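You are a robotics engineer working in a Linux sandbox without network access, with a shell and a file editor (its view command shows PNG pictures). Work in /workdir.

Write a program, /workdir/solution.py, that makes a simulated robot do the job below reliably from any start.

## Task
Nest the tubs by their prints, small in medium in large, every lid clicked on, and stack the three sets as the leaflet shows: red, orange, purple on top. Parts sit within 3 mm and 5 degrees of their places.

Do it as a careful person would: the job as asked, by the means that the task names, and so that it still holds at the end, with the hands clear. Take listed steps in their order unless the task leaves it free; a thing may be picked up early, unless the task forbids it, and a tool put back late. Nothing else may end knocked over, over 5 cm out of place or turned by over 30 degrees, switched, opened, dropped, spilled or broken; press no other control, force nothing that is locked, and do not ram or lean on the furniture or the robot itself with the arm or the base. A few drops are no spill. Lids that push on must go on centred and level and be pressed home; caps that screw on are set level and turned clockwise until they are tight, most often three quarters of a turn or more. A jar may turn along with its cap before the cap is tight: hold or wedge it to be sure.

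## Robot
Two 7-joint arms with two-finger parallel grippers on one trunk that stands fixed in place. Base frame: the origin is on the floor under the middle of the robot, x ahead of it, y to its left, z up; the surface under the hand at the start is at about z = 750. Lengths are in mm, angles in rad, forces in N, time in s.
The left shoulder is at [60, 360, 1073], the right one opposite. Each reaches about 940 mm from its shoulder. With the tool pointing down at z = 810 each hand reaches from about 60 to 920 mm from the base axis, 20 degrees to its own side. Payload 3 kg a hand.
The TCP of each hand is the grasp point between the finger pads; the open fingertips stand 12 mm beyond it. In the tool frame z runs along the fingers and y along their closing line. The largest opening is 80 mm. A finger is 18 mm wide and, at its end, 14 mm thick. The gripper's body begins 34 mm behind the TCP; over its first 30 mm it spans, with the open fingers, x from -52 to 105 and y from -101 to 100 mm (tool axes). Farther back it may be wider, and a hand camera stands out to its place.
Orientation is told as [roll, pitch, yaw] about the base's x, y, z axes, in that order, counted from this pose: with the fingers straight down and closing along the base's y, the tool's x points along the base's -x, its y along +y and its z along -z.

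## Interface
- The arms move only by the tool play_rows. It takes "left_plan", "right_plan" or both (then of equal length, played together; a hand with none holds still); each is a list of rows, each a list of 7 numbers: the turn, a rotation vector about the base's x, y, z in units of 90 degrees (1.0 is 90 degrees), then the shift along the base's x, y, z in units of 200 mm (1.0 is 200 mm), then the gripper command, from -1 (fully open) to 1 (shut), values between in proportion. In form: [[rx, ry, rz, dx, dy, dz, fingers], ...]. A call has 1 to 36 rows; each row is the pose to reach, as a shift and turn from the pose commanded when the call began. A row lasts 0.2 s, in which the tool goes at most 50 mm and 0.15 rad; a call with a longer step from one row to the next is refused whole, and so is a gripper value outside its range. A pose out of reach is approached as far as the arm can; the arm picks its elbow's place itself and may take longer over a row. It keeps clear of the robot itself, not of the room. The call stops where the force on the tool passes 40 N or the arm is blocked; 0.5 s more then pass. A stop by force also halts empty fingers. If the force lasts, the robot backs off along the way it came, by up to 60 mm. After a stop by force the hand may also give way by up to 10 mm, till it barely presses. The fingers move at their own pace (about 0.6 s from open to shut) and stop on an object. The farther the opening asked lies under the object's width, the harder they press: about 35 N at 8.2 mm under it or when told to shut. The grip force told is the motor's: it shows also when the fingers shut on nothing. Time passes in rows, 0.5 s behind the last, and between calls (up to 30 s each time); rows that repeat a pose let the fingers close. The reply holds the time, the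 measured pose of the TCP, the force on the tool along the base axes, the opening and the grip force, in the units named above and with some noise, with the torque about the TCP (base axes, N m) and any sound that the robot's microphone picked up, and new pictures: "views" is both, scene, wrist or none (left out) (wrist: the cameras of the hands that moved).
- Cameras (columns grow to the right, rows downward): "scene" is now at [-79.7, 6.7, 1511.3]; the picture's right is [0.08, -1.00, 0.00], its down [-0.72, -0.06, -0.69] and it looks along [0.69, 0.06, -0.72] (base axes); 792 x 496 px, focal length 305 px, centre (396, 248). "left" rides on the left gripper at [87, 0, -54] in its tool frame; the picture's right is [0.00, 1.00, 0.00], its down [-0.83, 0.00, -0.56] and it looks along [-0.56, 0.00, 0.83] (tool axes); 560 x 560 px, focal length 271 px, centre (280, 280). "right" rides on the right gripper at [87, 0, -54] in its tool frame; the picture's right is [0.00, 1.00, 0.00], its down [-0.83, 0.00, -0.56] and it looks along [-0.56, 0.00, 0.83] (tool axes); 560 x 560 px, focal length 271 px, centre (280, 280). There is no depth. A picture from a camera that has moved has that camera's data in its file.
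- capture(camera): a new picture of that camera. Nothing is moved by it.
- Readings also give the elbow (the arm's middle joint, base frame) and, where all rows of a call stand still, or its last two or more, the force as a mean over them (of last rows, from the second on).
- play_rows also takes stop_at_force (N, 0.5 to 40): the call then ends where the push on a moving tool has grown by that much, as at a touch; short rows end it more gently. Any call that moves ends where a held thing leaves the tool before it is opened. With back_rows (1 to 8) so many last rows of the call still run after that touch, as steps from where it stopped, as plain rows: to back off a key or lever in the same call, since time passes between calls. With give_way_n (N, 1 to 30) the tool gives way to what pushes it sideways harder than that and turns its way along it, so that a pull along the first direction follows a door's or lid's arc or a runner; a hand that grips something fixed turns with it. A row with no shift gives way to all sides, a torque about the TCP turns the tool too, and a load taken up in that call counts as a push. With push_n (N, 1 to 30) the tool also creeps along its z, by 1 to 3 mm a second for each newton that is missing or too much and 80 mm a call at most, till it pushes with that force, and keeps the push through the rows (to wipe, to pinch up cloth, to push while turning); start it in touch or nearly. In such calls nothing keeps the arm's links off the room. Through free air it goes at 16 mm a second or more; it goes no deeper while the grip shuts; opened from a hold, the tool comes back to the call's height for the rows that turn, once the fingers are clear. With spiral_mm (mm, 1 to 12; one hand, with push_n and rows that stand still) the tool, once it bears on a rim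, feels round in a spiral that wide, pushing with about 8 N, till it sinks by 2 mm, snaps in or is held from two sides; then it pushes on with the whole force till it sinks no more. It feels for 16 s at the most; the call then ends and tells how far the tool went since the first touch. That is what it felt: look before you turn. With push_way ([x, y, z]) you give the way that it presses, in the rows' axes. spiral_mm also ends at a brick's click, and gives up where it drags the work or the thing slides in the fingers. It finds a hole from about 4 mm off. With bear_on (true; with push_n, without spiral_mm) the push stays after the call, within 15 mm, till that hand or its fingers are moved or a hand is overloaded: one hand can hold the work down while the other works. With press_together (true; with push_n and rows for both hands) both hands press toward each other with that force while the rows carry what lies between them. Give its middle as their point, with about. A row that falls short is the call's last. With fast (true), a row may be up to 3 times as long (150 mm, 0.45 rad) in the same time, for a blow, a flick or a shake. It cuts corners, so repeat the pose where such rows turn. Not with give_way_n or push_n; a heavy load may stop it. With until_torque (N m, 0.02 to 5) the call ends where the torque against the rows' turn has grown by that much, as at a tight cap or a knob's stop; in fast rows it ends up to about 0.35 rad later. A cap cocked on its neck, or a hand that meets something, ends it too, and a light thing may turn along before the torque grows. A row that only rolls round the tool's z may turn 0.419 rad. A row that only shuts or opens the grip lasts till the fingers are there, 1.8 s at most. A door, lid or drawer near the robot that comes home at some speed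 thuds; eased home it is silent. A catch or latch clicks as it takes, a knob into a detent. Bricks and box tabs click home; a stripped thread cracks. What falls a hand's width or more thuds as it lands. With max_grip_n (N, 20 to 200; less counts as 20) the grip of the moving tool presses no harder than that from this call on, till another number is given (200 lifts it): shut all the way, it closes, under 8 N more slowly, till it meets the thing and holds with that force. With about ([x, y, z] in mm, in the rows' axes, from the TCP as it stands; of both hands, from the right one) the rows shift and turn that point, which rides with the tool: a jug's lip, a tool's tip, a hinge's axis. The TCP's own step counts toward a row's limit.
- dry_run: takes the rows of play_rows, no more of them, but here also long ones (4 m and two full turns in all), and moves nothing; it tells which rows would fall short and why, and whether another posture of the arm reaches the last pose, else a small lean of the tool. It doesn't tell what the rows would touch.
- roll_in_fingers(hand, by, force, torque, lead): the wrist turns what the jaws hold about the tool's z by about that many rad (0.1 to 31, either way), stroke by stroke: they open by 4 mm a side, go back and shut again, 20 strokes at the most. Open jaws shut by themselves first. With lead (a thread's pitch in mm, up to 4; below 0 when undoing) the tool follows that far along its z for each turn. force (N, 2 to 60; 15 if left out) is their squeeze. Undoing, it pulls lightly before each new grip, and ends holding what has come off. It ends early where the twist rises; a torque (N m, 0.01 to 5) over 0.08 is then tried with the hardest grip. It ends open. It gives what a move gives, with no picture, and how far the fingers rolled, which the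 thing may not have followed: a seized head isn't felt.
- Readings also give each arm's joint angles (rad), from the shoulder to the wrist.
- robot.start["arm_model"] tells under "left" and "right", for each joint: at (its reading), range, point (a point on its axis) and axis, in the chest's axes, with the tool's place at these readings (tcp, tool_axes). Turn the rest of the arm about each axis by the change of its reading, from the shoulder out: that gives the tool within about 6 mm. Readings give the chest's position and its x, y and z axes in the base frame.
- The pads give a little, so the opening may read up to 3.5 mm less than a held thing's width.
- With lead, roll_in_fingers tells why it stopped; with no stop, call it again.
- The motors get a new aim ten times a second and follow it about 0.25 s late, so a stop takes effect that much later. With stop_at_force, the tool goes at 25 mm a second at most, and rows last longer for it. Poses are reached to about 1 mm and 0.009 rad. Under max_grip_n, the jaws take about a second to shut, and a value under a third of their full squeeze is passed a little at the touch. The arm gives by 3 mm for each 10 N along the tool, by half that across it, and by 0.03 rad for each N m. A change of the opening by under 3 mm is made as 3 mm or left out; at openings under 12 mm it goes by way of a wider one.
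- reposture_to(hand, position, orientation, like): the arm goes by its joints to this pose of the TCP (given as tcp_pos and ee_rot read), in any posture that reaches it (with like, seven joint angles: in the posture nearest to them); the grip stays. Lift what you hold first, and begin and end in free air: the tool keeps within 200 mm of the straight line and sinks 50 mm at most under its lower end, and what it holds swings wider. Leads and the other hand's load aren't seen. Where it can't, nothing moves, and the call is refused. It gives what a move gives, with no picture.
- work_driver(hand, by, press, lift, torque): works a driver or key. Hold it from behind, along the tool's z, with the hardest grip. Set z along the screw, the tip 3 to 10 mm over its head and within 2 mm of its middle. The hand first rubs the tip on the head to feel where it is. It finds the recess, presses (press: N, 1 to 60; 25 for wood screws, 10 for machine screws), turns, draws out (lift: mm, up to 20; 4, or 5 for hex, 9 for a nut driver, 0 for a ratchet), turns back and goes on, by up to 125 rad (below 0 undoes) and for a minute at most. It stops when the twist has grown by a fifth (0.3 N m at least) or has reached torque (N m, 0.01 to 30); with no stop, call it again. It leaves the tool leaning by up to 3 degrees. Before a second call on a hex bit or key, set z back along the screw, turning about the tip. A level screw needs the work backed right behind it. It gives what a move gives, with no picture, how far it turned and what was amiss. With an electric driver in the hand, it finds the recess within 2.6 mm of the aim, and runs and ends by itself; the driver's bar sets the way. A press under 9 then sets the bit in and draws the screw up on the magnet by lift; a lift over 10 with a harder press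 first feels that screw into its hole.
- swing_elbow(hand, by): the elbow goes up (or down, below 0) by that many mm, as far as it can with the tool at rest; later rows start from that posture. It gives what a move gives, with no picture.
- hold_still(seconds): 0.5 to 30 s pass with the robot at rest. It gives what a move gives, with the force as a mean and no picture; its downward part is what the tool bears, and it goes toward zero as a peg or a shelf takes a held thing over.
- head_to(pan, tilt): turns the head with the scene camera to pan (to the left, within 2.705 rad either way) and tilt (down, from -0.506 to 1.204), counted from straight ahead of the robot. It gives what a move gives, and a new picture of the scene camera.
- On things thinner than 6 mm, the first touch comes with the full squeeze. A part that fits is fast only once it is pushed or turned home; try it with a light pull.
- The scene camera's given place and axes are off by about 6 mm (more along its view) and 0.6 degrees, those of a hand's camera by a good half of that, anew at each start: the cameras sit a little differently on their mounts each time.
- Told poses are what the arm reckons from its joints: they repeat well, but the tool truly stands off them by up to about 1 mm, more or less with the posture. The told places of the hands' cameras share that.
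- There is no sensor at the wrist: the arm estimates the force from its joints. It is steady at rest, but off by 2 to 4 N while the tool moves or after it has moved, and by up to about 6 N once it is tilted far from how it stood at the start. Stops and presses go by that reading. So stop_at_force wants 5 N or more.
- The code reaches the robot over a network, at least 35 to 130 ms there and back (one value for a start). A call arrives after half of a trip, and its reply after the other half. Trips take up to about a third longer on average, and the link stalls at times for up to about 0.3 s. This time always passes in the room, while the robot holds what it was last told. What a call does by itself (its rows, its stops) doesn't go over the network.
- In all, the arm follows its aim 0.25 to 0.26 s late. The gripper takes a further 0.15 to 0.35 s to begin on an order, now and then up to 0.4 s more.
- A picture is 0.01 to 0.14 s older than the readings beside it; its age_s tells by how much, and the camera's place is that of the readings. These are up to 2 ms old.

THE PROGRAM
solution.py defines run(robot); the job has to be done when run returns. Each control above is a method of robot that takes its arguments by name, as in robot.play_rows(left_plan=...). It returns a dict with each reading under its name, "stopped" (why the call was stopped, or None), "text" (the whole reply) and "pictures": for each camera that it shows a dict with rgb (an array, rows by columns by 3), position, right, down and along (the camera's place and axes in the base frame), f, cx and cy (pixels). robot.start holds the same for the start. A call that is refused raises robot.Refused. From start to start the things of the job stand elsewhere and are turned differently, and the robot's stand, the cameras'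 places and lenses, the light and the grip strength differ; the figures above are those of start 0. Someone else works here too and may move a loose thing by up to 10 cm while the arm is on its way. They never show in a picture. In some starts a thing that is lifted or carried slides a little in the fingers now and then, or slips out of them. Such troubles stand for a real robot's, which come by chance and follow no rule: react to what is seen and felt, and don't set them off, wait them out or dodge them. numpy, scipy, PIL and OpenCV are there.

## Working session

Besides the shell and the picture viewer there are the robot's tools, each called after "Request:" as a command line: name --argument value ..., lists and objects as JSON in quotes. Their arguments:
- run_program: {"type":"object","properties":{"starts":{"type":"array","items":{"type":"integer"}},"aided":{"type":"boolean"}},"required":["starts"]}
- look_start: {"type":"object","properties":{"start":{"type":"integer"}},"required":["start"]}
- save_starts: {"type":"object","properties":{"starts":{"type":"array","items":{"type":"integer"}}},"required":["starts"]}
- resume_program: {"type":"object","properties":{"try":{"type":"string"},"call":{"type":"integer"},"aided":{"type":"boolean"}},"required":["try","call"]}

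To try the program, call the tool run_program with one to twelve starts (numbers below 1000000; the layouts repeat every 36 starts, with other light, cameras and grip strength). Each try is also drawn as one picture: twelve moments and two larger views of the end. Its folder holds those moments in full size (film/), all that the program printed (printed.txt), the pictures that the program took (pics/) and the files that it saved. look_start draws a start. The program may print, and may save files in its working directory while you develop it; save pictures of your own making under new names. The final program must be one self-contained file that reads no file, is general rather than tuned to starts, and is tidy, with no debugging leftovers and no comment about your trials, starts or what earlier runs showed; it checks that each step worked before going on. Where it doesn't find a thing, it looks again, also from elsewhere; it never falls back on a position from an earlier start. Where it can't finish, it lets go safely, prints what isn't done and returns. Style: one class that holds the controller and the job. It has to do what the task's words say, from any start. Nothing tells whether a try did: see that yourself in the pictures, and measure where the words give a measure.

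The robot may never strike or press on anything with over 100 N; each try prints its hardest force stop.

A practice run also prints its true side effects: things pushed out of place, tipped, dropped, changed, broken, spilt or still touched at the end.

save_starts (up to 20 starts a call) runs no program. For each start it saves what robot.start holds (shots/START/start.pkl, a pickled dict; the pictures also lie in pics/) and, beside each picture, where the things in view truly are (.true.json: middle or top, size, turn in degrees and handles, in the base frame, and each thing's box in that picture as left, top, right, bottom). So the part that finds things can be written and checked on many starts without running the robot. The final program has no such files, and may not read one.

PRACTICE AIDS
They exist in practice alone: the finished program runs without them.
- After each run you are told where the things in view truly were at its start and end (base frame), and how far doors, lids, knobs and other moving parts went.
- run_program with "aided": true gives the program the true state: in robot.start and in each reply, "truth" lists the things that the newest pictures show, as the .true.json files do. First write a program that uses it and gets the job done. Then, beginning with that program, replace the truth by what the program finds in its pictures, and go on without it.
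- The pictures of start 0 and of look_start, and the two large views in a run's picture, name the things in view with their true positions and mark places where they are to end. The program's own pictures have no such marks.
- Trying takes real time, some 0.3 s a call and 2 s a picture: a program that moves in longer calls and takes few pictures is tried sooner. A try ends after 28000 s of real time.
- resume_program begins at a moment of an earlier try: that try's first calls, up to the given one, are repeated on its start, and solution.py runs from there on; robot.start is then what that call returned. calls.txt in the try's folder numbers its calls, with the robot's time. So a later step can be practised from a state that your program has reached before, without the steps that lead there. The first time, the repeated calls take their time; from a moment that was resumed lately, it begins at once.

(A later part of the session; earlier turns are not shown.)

```bash
cd /workdir; grep -E "SUM|reposture|misses|likeness|put_back|search " runs/020_start13/log.txt | cut -c1-200
```

```text
search large red tub
  search => None
search large red tub
  search => None
search large red tub
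  search => None
     misses [0.11 0.16 0.15 0.27 0.46 0.36 0.17 0.17 0.11]
search large red tub
  search => None
     misses [0.1  0.02 0.25 0.13 0.13 0.15 0.25 0.07 0.25]
     likeness medium red tub 0.59
     likeness medium red tub 0.44
SUM medium red tub left seen rest -0.6  to seat [-0.41  0.39  0.  ] to base [-0.41  0.39] base z 750.2 t 164.7
     likeness small red tub 0.56
     likeness small red tub 0.4
SUM small red tub left seen rest -1.6  to seat [-1.04 -0.17  0.  ] to base [-1.04 -0.17] base z 750.3 t 191.3
SUM small red lid left seen rest -0.7 clicked to seat [-1.75 -1.14  0.  ] to base [-1.75 -1.14] base z 750.1 t 226.1
SUM small red lid left seen rest 0.0 clicked to seat [-0.62 -0.24  0.  ] to base [-0.62 -0.24] base z 750.0 t 243.0
SUM medium red lid left seen rest -0.6 clicked to seat [-0.93 -0.7   0.  ] to base [-0.93 -0.7 ] base z 750.3 t 274.6
SUM large red lid left seen rest -0.6 clicked to seat [-0.55 -0.56  0.  ] to base [-0.55 -0.56] base z 750.2 t 308.9
     likeness large orange tub 0.5
     likeness large orange tub 0.42
SUM large orange tub left seen rest 1.4  to seat [ 0.31 -0.17  0.  ] to base [ 0.04 -0.45] base z 750.2 t 339.7
     likeness medium orange tub 0.5
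     likeness medium orange tub 0.41
SUM medium orange tub left seen rest -1.6  to seat [-0.27  0.04  0.  ] to base [-0.25 -0.18] base z 752.1 t 372.0
     likeness small orange tub 0.58
     likeness small orange tub 0.34
SUM small orange tub left seen rest -1.5  to seat [-0.9  -0.59 -0.  ] to base [-0.89 -0.82] base z 751.8 t 405.1
SUM small orange lid left seen rest -0.2 clicked to seat [-0.84 -5.11  0.  ] to base [-0.82 -5.33] base z 752.0 t 443.6
SUM small orange lid left seen rest -0.1 clicked to seat [-0.86 -0.4   0.  ] to base [-0.85 -0.63] base z 751.9 t 460.8
SUM medium orange lid left seen rest -0.4 clicked to seat [-0.7 -1.6  0. ] to base [-0.68 -1.83] base z 752.1 t 502.2
SUM medium orange lid left seen rest 0.0 clicked to seat [-0.14 -0.27  0.  ] to base [-0.12 -0.49] base z 751.9 t 519.5
SUM large orange lid left seen rest -1.1 clicked to seat [-1.58 -0.87  0.  ] to base [-1.57 -1.09] base z 752.1 t 561.5
     likeness large purple tub 0.72
     likeness large purple tub 0.58
SUM large purple tub right seen rest 1.1  to seat [-0.23 -0.19  0.  ] to base [-1.02 -0.73] base z 752.1 t 591.8
     likeness medium purple tub 0.67
     likeness medium purple tub 0.52
SUM medium purple tub right seen rest -0.6  to seat [-0.41 -1.17  0.  ] to base [-0.92 -1.54] base z 752.9 t 620.9
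SUM medium purple tub right seen rest 0.1  to seat [ 0.15 -1.02  0.  ] to base [-0.36 -1.39] base z 753.1 t 636.0
     likeness small purple tub 0.62
     likeness small purple tub 0.47
SUM small purple tub right seen rest -0.3  to seat [-2.01 -0.53 -0.  ] to base [-2.52 -0.9 ] base z 752.9 t 666.7
SUM small purple tub right seen rest -0.2  to seat [-0.01 -0.71  0.  ] to base [-0.52 -1.07] base z 753.1 t 682.9
SUM small purple lid right seen rest 0.6 clicked to seat [-3.2  -1.58  0.  ] to base [-3.71 -1.95] base z 752.9 t 720.9
SUM small purple lid right seen rest -0.1 clicked to seat [-0.96 -1.32  0.  ] to base [-1.47 -1.69] base z 752.9 t 738.4
SUM small purple lid right seen rest -0.3 clicked to seat [-0.12 -0.64  0.  ] to base [-0.63 -1.01] base z 753.1 t 756.1
SUM medium purple lid right seen rest 0.6 clicked to seat [-1.13 -2.17  0.  ] to base [-1.63 -2.53] base z 753.0 t 794.6
SUM medium purple lid right seen rest 0.0 clicked to seat [-0.45 -0.37  0.  ] to base [-0.96 -0.74] base z 753.1 t 811.6
SUM large purple lid right seen rest 1.0 clicked to seat [-1.15 -0.81  0.  ] to base [-1.66 -1.18] base z 752.4 t 846.9
```

View /workdir/runs/020_start13/film.png

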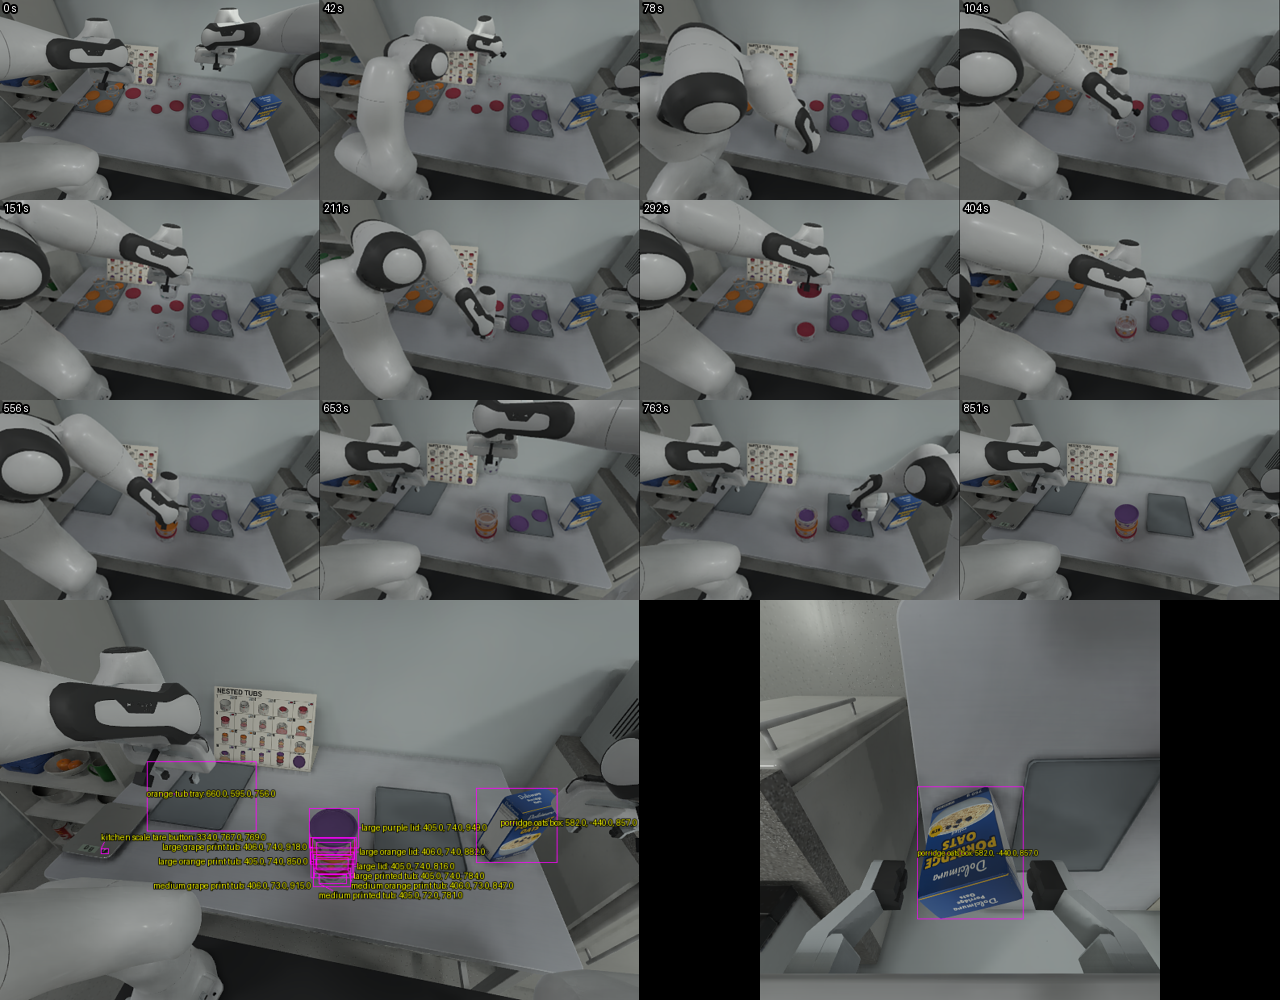

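```bash
cd /workdir && awk '/bring small orange lid/{p=1} /add large purple tub/{p=0} p' runs/020_start13/log.txt | cut -c1-175 | sed 's/stopped in row.*/STOP/' | grep -v "find_stack\|still_held\|grasp_turn"
```

```text
bring small orange lid
  #333 t=421 l [782.8, 517.2, 1120.4] [0.004, 0.0, 0.002] F[-1.7, -0.7, -0.5] w31.3 0.0 q[-0.2   0.68 -0.02]  
  #334 t=425 l [486.8, 74.9, 1119.9] [-0.005, -0.002, 0.001] F[-1.9, 1.5, -0.5] w31.3 0.0 q[ 0.25 -0.15  0.33]  
  #335 capture pic92
     fit large orange tub from [406.94  74.88 817.28] -> [406.68  74.87 817.43] 1.0 ('TRUE', [407.0, 75.0], [816.0, 886.0], 1)
     fit small orange tub from [405.76  74.5  823.43] -> [405.8   74.53 823.43] 0.96 ('TRUE', [406.0, 75.0], [823.0, 868.0], 1)
  #336 t=427 l [406.4, 74.7, 1119.9] [-0.007, -0.002, 0.002] F[-0.9, -0.3, -0.5] w31.3 0.0 q[ 0.3  -0.36  0.35]  
  #337 t=428 l [405.3, 74.3, 913.7] [-0.003, -0.002, 0.002] F[-0.1, 1.6, -0.7] w31.3 0.1 q[ 0.28 -0.03  0.41]  
  #338 capture pic93
     fit small orange lid from [405.3  74.3 896.7] -> [406.18  74.24 895.93] 1.0 ('TRUE', [406.0, 74.0], [896.0, 905.0], 0)
     hang [  0.88  -0.06 -17.77]
set_down small orange lid
  #339 t=430 l [405.9, 74.1, 886.1] [-0.003, -0.002, 0.0] F[-1.4, 0.9, 0.4] w31.3 0.1 q[0.27 0.05 0.41]  
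  #340 t=432 l [405.7, 73.6, 881.8] [-0.003, -0.002, 0.002] F[-0.7, 0.7, 1.4] w31.1 0.2 q[0.28 0.07 0.41]  STOP
press
  #341 t=433 l [405.8, 73.9, 881.5] [-0.003, -0.004, 0.002] F[-0.7, 1.4, 4.2] w31.1 0.1 q[0.28 0.07 0.41]  
  #342 t=434 l [405.3, 74.7, 878.9] [-0.003, -0.004, 0.0] F[0.0, 0.8, 3.8] w31.1 0.0 q[0.28 0.07 0.41]  
  #343 t=435 l [406.3, 73.3, 878.3] [-0.003, -0.004, 0.002] F[-1.1, 1.5, 6.6] w31.3 0.0 q[0.28 0.07 0.41]  
  #344 t=436 l [406.1, 73.1, 877.9] [-0.004, -0.005, 0.002] F[-0.6, 1.1, 11.2] w31.1 0.0 q[0.28 0.08 0.41]  
  #345 t=438 l [405.7, 73.5, 876.8] [-0.002, -0.007, 0.002] F[-0.1, 1.8, 12.3] w31.3 0.0 q[0.28 0.08 0.4 ]   heard: snap
  #346 t=438 l [406.2, 74.1, 877.5] [-0.003, -0.003, 0.002] F[-1.1, 1.7, 2.8] w31.3 0.0 q[0.28 0.08 0.41]  
  press => True
  set_down => -0.19849340439429852
  bring => -0.19849340439429852
leave small orange lid 
  #347 t=439 l [406.1, 74.1, 877.8] [-0.003, -0.002, 0.0] F[-1.5, 1.7, -0.3] w31.3 0.0 q[0.28 0.07 0.41]  
  #348 t=440 l [406.1, 74.1, 877.9] [-0.003, -0.002, 0.0] F[-1.7, 1.6, -0.8] w21.2 0.0 q[0.28 0.07 0.41]  
  #349 t=442 l [405.7, 74.5, 900.0] [-0.003, -0.002, 0.0] F[-0.3, 0.3, 0.8] w21.2 0.1 q[0.28 0.01 0.41]  
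  leave => True
true_up small orange lid 
inspect small orange lid 
  #350 t=443 l [405.1, 74.2, 1024.8] [-0.005, -0.003, 0.002] F[-0.9, -0.6, -1.4] w21.2 0.0 q[ 0.29 -0.26  0.39]  
  #351 t=444 l [461.4, 75.6, 1025.1] [-0.004, 0.0, 0.0] F[-1.3, 0.4, 0.2] w21.2 0.0 q[ 0.25 -0.12  0.36]  
  #352 capture pic94
     fit large orange tub from [406.68  74.87 817.43] -> [406.86  74.74 817.46] 1.0 ('TRUE', [407.0, 75.0], [817.0, 886.0], 1)
     fit small orange lid from [407.26  73.92 859.96] -> [405.82  69.92 861.03] 0.99 ('TRUE', [406.0, 70.0], [860.0, 870.0], 1)
  inspect => True
SUM small orange lid left seen rest -0.2 clicked to seat [-0.84 -5.11  0.  ] to base [-0.82 -5.33] base z 752.0 t 443.6
  #353 t=445 l [405.3, 70.6, 1024.8] [-0.005, -0.002, 0.002] F[-0.6, -0.6, -0.4] w16.2 0.1 q[ 0.29 -0.25  0.39]  
  #354 t=446 l [405.4, 70.3, 910.6] [-0.004, 0.0, 0.0] F[-0.8, 0.7, 0.5] w16.2 0.0 q[ 0.27 -0.01  0.42]  
  #355 t=448 l [405.9, 70.4, 882.3] [-0.004, -0.002, 0.002] F[-0.6, 1.5, 0.6] w16.2 0.0 q[0.27 0.07 0.41]  
  #356 t=450 l [406.7, 70.1, 877.8] [-0.002, -0.002, 0.0] F[0.1, 0.1, 1.0] w16.2 0.1 q[0.28 0.09 0.41]  STOP
  #357 t=451 l [406.8, 70.1, 878.0] [-0.002, -0.002, 0.0] F[0.0, 0.1, 0.2] w31.3 0.1 q[0.28 0.08 0.41]  
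  #358 t=452 l [406.0, 70.3, 884.0] [-0.002, -0.002, 0.002] F[-0.4, 0.6, -2.6] w31.3 0.1 q[0.27 0.07 0.41]  
  #359 t=453 l [406.2, 75.3, 884.6] [-0.002, -0.002, 0.002] F[-0.7, -0.7, -1.0] w31.3 0.0 q[0.27 0.05 0.41]  
set_down small orange lid
  #360 t=456 l [406.4, 74.9, 877.9] [-0.002, -0.002, 0.0] F[-0.6, -0.1, 0.3] w31.1 0.1 q[0.27 0.07 0.41]  STOP
  set_down => -0.10000000000002274
leave small orange lid 
  #361 t=456 l [406.3, 75.0, 878.8] [-0.002, -0.002, 0.0] F[-0.9, 0.1, 0.3] w31.1 0.0 q[0.27 0.07 0.41]  
  #362 t=458 l [406.3, 75.0, 878.8] [-0.002, -0.002, 0.0] F[-1.0, -0.2, 0.3] w21.1 0.1 q[0.27 0.07 0.41]  
  #363 t=459 l [406.2, 75.1, 900.5] [-0.002, -0.002, 0.0] F[-2.3, 0.4, -0.1] w21.1 0.0 q[0.27 0.01 0.42]  
  leave => True
inspect small orange lid 
  #364 t=460 l [406.0, 75.1, 1025.0] [-0.005, -0.002, 0.002] F[-0.8, -1.1, -0.1] w21.1 0.0 q[ 0.29 -0.26  0.39]  
  #365 t=461 l [461.9, 74.7, 1025.5] [-0.002, 0.002, 0.0] F[-0.9, 0.8, 0.2] w21.1 0.1 q[ 0.24 -0.12  0.37]  
  #366 capture pic95
     fit large orange tub from [406.86  74.74 817.46] -> [407.12  74.83 817.44] 1.0 ('TRUE', [407.0, 75.0], [817.0, 886.0], 0)
     fit small orange lid from [406.66  74.98 859.94] -> [405.98  74.7  861.46] 1.0 ('TRUE', [406.0, 75.0], [860.0, 870.0], 0)
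  inspect => True
SUM small orange lid left seen rest -0.1 clicked to seat [-0.86 -0.4   0.  ] to base [-0.85 -0.63] base z 751.9 t 460.8
  true_up => True
  add => None
add medium orange lid
pick medium orange lid
  #367 t=465 l [646.2, 662.9, 1026.0] [-0.005, 0.003, 1.574] F[-0.1, 1.1, -1.4] w40.1 0.0 q[-0.32  0.38 -0.18]  
  #368 t=466 l [645.2, 662.5, 872.3] [-0.005, 0.002, 1.571] F[-1.2, 0.3, 0.1] w40.1 0.0 q[-0.33  0.58 -0.16]  
  #369 capture pic96
     fit medium orange lid from [645.82 663.85 752.5 ] -> [642.99 669.09 757.11] 0.99 ('TRUE', [642.0, 669.0], [755.0, 764.0], 0)
  #370 t=468 l [642.7, 669.4, 811.4] [-0.004, 0.002, 1.571] F[-0.8, 1.2, -0.1] w40.1 0.0 q[-0.35  0.7  -0.15]  
  #371 t=470 l [642.5, 669.0, 788.5] [-0.004, 0.002, 1.571] F[-1.4, 0.6, 0.3] w40.1 0.1 q[-0.37  0.74 -0.12]  
  #372 capture pic97
     fit medium orange lid from [642.99 669.09 757.11] -> [642.13 668.47 757.11] 0.7 ('TRUE', [642.0, 669.0], [755.0, 764.0], 0)
  #373 t=471 l [642.3, 669.2, 779.9] [-0.004, 0.002, 1.571] F[-1.7, -0.3, -0.6] w40.1 0.1 q[-0.38  0.76 -0.12]  
  #374 t=473 l [643.4, 669.5, 773.7] [-0.004, 0.002, 1.571] F[-1.5, 0.8, 0.6] w40.1 0.1 q[-0.38  0.78 -0.12]  STOP
  #375 t=474 l [642.2, 669.3, 773.8] [-0.004, 0.002, 1.571] F[-1.4, 0.5, -0.3] w55.3 0.0 q[-0.38  0.77 -0.12]  
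  #376 t=476 l [642.7, 669.3, 801.4] [-0.004, 0.002, 1.571] F[-1.6, -0.5, -0.4] w55.3 0.0 q[-0.37  0.72 -0.13]  
  #377 capture pic98
     fit medium orange lid from [642.7 669.3 784.4] -> [642.18 668.35 783.93] 0.96 ('TRUE', [642.0, 669.0], [783.0, 792.0], 0)
     hang [ -0.52  -0.95 -17.47]
  pick => None
bring medium orange lid
  #378 t=478 l [643.2, 669.6, 1119.5] [0.0, 0.003, 1.574] F[-1.5, 1.0, -0.2] w55.3 0.1 q[-0.32  0.34 -0.2 ]  
  #379 t=482 l [486.5, 74.0, 1119.3] [0.009, 0.0, 0.003] F[0.2, 1.5, 0.1] w55.3 0.0 q[ 0.26 -0.14  0.32]  
  #380 capture pic99
     fit large orange tub from [407.12  74.83 817.44] -> [406.88  74.85 817.46] 1.0 ('TRUE', [407.0, 75.0], [817.0, 886.0], 0)
     fit medium orange tub from [406.6   75.11 820.46] -> [406.9   73.69 820.46] 1.0 ('TRUE', [407.0, 74.0], [820.0, 877.0], 0)
  #381 t=483 l [406.6, 74.0, 1119.8] [0.003, 0.0, 0.005] F[-0.5, 0.4, -1.8] w55.3 0.2 q[ 0.31 -0.35  0.35]  
  #382 t=484 l [406.4, 73.5, 913.3] [0.007, 0.002, 0.003] F[-1.7, 0.1, 1.1] w55.3 0.0 q[ 0.28 -0.02  0.41]  
  #383 capture pic100
     fit medium orange lid from [406.4  73.5 896.3] -> [406.62  73.91 895.4 ] 0.85 ('TRUE', [406.0, 74.0], [894.0, 905.0], 1)
     hang [  0.22   0.41 -17.9 ]
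set_down medium orange lid
  #384 t=487 l [406.6, 73.5, 894.9] [0.005, 0.002, 0.003] F[0.0, 0.6, -0.5] w55.3 0.0 q[0.28 0.03 0.41]  
  #385 t=488 l [406.7, 72.6, 891.1] [0.005, 0.0, 0.003] F[-0.4, -1.7, 1.5] w55.3 0.0 q[0.28 0.04 0.41]  STOP
press
  #386 t=489 l [406.9, 72.4, 890.8] [0.007, 0.0, 0.005] F[-1.0, -1.1, 5.6] w55.3 0.0 q[0.28 0.04 0.41]  
  #387 t=491 l [406.9, 72.7, 890.6] [0.005, -0.002, 0.005] F[0.2, -2.0, 9.4] w55.3 0.1 q[0.28 0.04 0.4 ]  
  #388 t=492 l [407.2, 72.8, 887.6] [0.005, -0.002, 0.005] F[-0.7, -0.6, 8.1] w55.3 0.2 q[0.28 0.05 0.4 ]  
  #389 t=493 l [407.1, 72.4, 887.4] [0.007, -0.002, 0.005] F[-0.6, 0.5, 9.1] w55.3 0.1 q[0.28 0.06 0.4 ]  
  #390 t=494 l [407.3, 72.4, 887.1] [0.007, -0.003, 0.003] F[-1.1, 0.4, 14.1] w55.3 0.1 q[0.28 0.06 0.4 ]  
  #391 t=495 l [407.1, 72.4, 885.9] [0.009, -0.005, 0.005] F[-0.3, 0.0, 16.5] w55.3 0.0 q[0.29 0.06 0.4 ]   heard: snap
  #392 t=496 l [406.7, 72.7, 886.5] [0.007, 0.002, 0.004] F[-1.2, -0.4, 1.5] w55.3 0.0 q[0.28 0.06 0.4 ]  
  press => True
  set_down => -0.3593484116986474
  bring => -0.3593484116986474
leave medium orange lid 
  #393 t=497 l [406.6, 72.8, 887.6] [0.007, 0.002, 0.004] F[-1.1, -0.1, -0.7] w55.3 0.1 q[0.28 0.05 0.4 ]  
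  #394 t=498 l [406.7, 72.8, 887.6] [0.005, 0.002, 0.003] F[-1.2, -0.3, -0.3] w45.2 0.1 q[0.28 0.05 0.4 ]  
  #395 t=500 l [406.9, 73.0, 908.2] [0.005, 0.002, 0.005] F[-0.4, 0.5, 0.1] w45.2 0.0 q[ 0.28 -0.    0.41]  
  leave => True
true_up medium orange lid 
inspect medium orange lid 
  #396 t=501 l [406.5, 73.5, 1024.4] [0.003, 0.002, 0.005] F[-0.5, 0.3, -1.7] w45.2 0.1 q[ 0.3  -0.25  0.38]  
  #397 t=502 l [461.8, 75.5, 1024.6] [-0.002, 0.0, 0.003] F[-0.8, 0.6, -0.8] w45.2 0.1 q[ 0.26 -0.12  0.35]  
  #398 capture pic101
     fit large orange tub from [406.88  74.85 817.46] -> [406.98  74.3  817.56] 1.0 ('TRUE', [407.0, 75.0], [816.0, 886.0], 1)
     fit medium orange lid from [407.02  72.56 869.06] -> [406.27  72.92 869.06] 1.0 ('TRUE', [406.0, 73.0], [868.0, 879.0], 1)
  inspect => True
SUM medium orange lid left seen rest -0.4 clicked to seat [-0.7 -1.6  0. ] to base [-0.68 -1.83] base z 752.1 t 502.2
  #399 t=504 l [406.4, 73.6, 1024.4] [-0.003, -0.002, 0.003] F[-1.9, -0.7, -0.4] w40.3 0.0 q[ 0.3  -0.26  0.38]  
  #400 t=505 l [405.9, 73.3, 909.8] [-0.002, 0.0, 0.003] F[-1.9, 1.2, 0.3] w40.3 0.0 q[ 0.28 -0.01  0.41]  
  #401 t=506 l [406.7, 73.8, 891.1] [-0.002, -0.002, 0.002] F[-1.0, 1.0, 0.8] w40.3 0.0 q[0.28 0.04 0.41]  
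  #402 t=508 l [406.6, 73.3, 886.9] [0.0, -0.002, 0.002] F[-0.5, 1.2, 0.3] w40.3 0.0 q[0.28 0.05 0.41]  STOP
  #403 t=509 l [406.6, 73.3, 887.0] [0.0, -0.002, 0.002] F[-0.6, 0.7, -0.2] w55.4 0.1 q[0.28 0.05 0.41]  
  #404 t=511 l [406.1, 73.3, 894.4] [0.0, -0.002, 0.003] F[-0.7, 1.0, -1.7] w55.4 0.1 q[0.28 0.03 0.41]  
  #405 t=512 l [407.0, 74.3, 894.1] [0.0, -0.002, 0.002] F[-1.2, 0.2, -1.3] w55.4 0.0 q[0.28 0.03 0.41]  
set_down medium orange lid
  #406 t=514 l [407.1, 74.2, 887.0] [0.0, -0.002, 0.002] F[-1.7, 0.2, 1.1] w55.3 0.1 q[0.28 0.05 0.41]  STOP
  set_down => 0.0
leave medium orange lid 
  #407 t=515 l [407.0, 74.2, 887.9] [0.0, -0.002, 0.002] F[-1.4, 0.5, -0.3] w55.3 0.1 q[0.28 0.05 0.41]  
  #408 t=516 l [407.0, 74.2, 887.9] [0.0, -0.002, 0.002] F[-1.5, 0.5, 0.3] w45.2 0.0 q[0.28 0.05 0.41]  
  #409 t=517 l [406.8, 74.4, 910.4] [0.0, -0.002, 0.003] F[0.1, 0.6, -0.9] w45.2 0.1 q[ 0.28 -0.01  0.41]  
  leave => True
inspect medium orange lid 
  #410 t=519 l [406.4, 74.1, 1025.6] [-0.002, -0.002, 0.002] F[-1.5, 0.4, -0.8] w45.2 0.0 q[ 0.3  -0.26  0.38]  
  #411 t=520 l [461.9, 74.7, 1025.6] [0.002, 0.004, -0.005] F[-0.5, -0.2, 0.9] w45.2 0.1 q[ 0.25 -0.11  0.36]  
  #412 capture pic102
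     fit large orange tub from [406.98  74.3  817.56] -> [407.27  74.23 817.44] 1.0 ('TRUE', [407.0, 75.0], [816.0, 886.0], 1)
     fit medium orange lid from [407.39  74.12 868.94] -> [407.09  74.19 869.07] 1.0 ('TRUE', [407.0, 74.0], [869.0, 879.0], 1)
  inspect => True
SUM medium orange lid left seen rest 0.0 clicked to seat [-0.14 -0.27  0.  ] to base [-0.12 -0.49] base z 751.9 t 519.5
  true_up => True
  add => None
add large orange lid
pick large orange lid
  #413 t=523 l [560.3, 525.3, 1025.7] [0.003, 0.004, -0.005] F[-0.2, 0.3, -1.4] w60.4 0.0 q[-0.14 -0.01 -0.18]  
  #414 t=525 l [560.0, 526.8, 872.3] [0.003, 0.003, -0.007] F[-0.4, -0.3, -0.8] w60.4 0.0 q[-0.15  0.27 -0.16]  
  #415 capture pic103
     fit large orange lid from [560.07 526.92 752.5 ] -> [555.99 533.63 755.81] 1.0 ('TRUE', [556.0, 533.0], [755.0, 764.0], 0)
  #416 t=526 l [555.0, 533.4, 810.2] [-0.004, 0.0, -0.007] F[-1.1, -0.6, 0.4] w60.4 0.1 q[-0.19  0.41 -0.13]  
  #417 t=528 l [555.5, 533.6, 787.0] [-0.002, 0.0, -0.007] F[-1.7, 0.5, -1.3] w60.4 0.1 q[-0.2   0.47 -0.12]  
  #418 capture pic104
     fit large orange lid from [555.99 533.63 755.81] -> [556.43 533.63 755.81] 0.98 ('TRUE', [556.0, 533.0], [755.0, 764.0], 0)
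  #419 t=529 l [556.1, 533.8, 778.6] [-0.002, 0.0, -0.007] F[-0.8, 1.7, -0.5] w60.4 0.1 q[-0.21  0.49 -0.11]  
  #420 t=531 l [555.9, 533.8, 773.4] [-0.002, 0.0, -0.007] F[-1.3, 1.0, 0.1] w60.4 0.1 q[-0.21  0.51 -0.11]  STOP
  #421 t=532 l [556.0, 533.7, 773.5] [0.0, 0.0, -0.007] F[-1.1, 0.6, 0.0] w75.5 0.1 q[-0.21  0.51 -0.11]  
  #422 t=533 l [555.2, 533.9, 801.2] [-0.002, 0.0, -0.007] F[-0.7, 0.3, 0.3] w75.5 0.0 q[-0.2   0.43 -0.12]  
  #423 capture pic105
     fit large orange lid from [555.2 533.9 784.2] -> [556.08 534.09 783.05] 1.0 ('TRUE', [556.0, 533.0], [783.0, 792.0], 0)
     hang [  0.88   0.19 -18.15]
  pick => None
bring large orange lid
  #424 t=536 l [556.6, 533.6, 1119.7] [-0.005, 0.0, -0.005] F[-1.2, 1.4, -0.8] w75.5 0.1 q[-0.16 -0.1  -0.17]  
  #425 t=539 l [487.5, 74.7, 1119.8] [-0.001, -0.001, 0.009] F[-1.9, -0.5, -1.1] w75.5 0.0 q[ 0.2  -0.14  0.37]  
  #426 capture pic106
     fit large orange tub from [407.27  74.23 817.44] -> [406.63  74.33 817.58] 1.0 ('TRUE', [407.0, 75.0], [816.0, 886.0], 1)
  #427 t=541 l [406.4, 74.1, 1120.1] [0.002, 0.002, 0.007] F[0.3, 0.8, 0.4] w75.5 0.0 q[ 0.26 -0.36  0.39]  
  #428 t=543 l [406.2, 73.5, 913.7] [0.004, 0.002, 0.007] F[-1.5, -0.1, -0.6] w75.5 0.0 q[ 0.24 -0.02  0.46]  
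  #429 capture pic107
     fit large orange lid from [406.2  73.5 896.7] -> [407.24  73.91 895.67] 0.93 ('TRUE', [407.0, 74.0], [895.0, 906.0], 1)
     hang [  1.04   0.41 -18.03]
set_down large orange lid
  #430 t=544 l [405.7, 73.8, 904.7] [0.004, 0.002, 0.007] F[-1.5, -0.7, -0.3] w75.5 0.0 q[0.23 0.   0.46]  
  #431 t=546 l [405.9, 73.5, 899.7] [0.004, 0.002, 0.007] F[-1.3, -0.3, -0.1] w75.3 0.1 q[0.23 0.02 0.46]  STOP
press
  #432 t=547 l [405.8, 73.4, 897.9] [0.004, 0.002, 0.007] F[-0.8, -0.8, -0.3] w75.3 0.0 q[0.24 0.02 0.46]  
  #433 t=548 l [405.8, 73.4, 896.9] [0.004, 0.002, 0.007] F[-1.2, -0.7, 1.1] w75.3 0.1 q[0.23 0.02 0.46]  
  #434 t=550 l [406.0, 73.7, 896.3] [0.004, 0.0, 0.007] F[-0.1, -0.2, 3.7] w75.3 0.2 q[0.23 0.03 0.45]  
  #435 t=551 l [406.2, 73.3, 895.4] [0.004, 0.0, 0.007] F[-1.4, 0.2, 9.6] w75.5 0.0 q[0.23 0.03 0.45]  
  #436 t=552 l [406.0, 73.3, 895.4] [0.002, -0.004, 0.005] F[-0.5, 0.2, 14.3] w75.5 0.0 q[0.24 0.03 0.45]  
  #437 t=553 l [406.2, 73.2, 895.3] [0.002, -0.004, 0.005] F[-1.0, 0.7, 16.6] w75.5 0.2 q[0.24 0.03 0.45]  
  #438 t=554 l [406.5, 73.5, 894.2] [0.003, -0.004, 0.005] F[-1.3, 2.0, 19.8] w75.5 0.1 q[0.24 0.03 0.45]   heard: snap
  #439 t=555 l [405.0, 74.3, 895.0] [0.004, 0.0, 0.007] F[0.0, 1.1, 0.5] w75.5 0.1 q[0.24 0.03 0.45]  
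  press => True
  set_down => -1.107457080912809
  bring => -1.107457080912809
leave large orange lid 
  #440 t=556 l [404.8, 73.3, 895.5] [0.004, 0.002, 0.007] F[-0.6, 1.9, -2.6] w75.5 0.1 q[0.24 0.03 0.46]  
  #441 t=557 l [404.9, 73.2, 896.3] [0.004, 0.002, 0.007] F[-1.4, 1.1, -2.3] w64.4 0.1 q[0.24 0.02 0.46]  
  #442 t=559 l [405.6, 73.5, 918.7] [0.004, 0.002, 0.007] F[-1.3, 1.0, -1.1] w64.4 0.0 q[ 0.24 -0.04  0.46]  
  leave => True
true_up large orange lid 
inspect large orange lid 
  #443 t=560 l [406.1, 74.1, 1026.9] [0.002, 0.002, 0.007] F[-0.7, -0.3, 0.7] w64.4 0.0 q[ 0.26 -0.26  0.42]  
  #444 t=562 l [460.9, 75.0, 1027.3] [-0.004, 0.0, -0.003] F[-1.4, -0.3, -0.6] w64.4 0.1 q[ 0.21 -0.12  0.4 ]  
  #445 capture pic108
     fit large orange lid from [406.04  74.71 878.08] -> [405.28  73.63 876.71] 1.0 ('TRUE', [405.0, 74.0], [877.0, 887.0], 0)
  inspect => True
SUM large orange lid left seen rest -1.1 clicked to seat [-1.58 -0.87  0.  ] to base [-1.57 -1.09] base z 752.1 t 561.5
  true_up => True
  add => None
```

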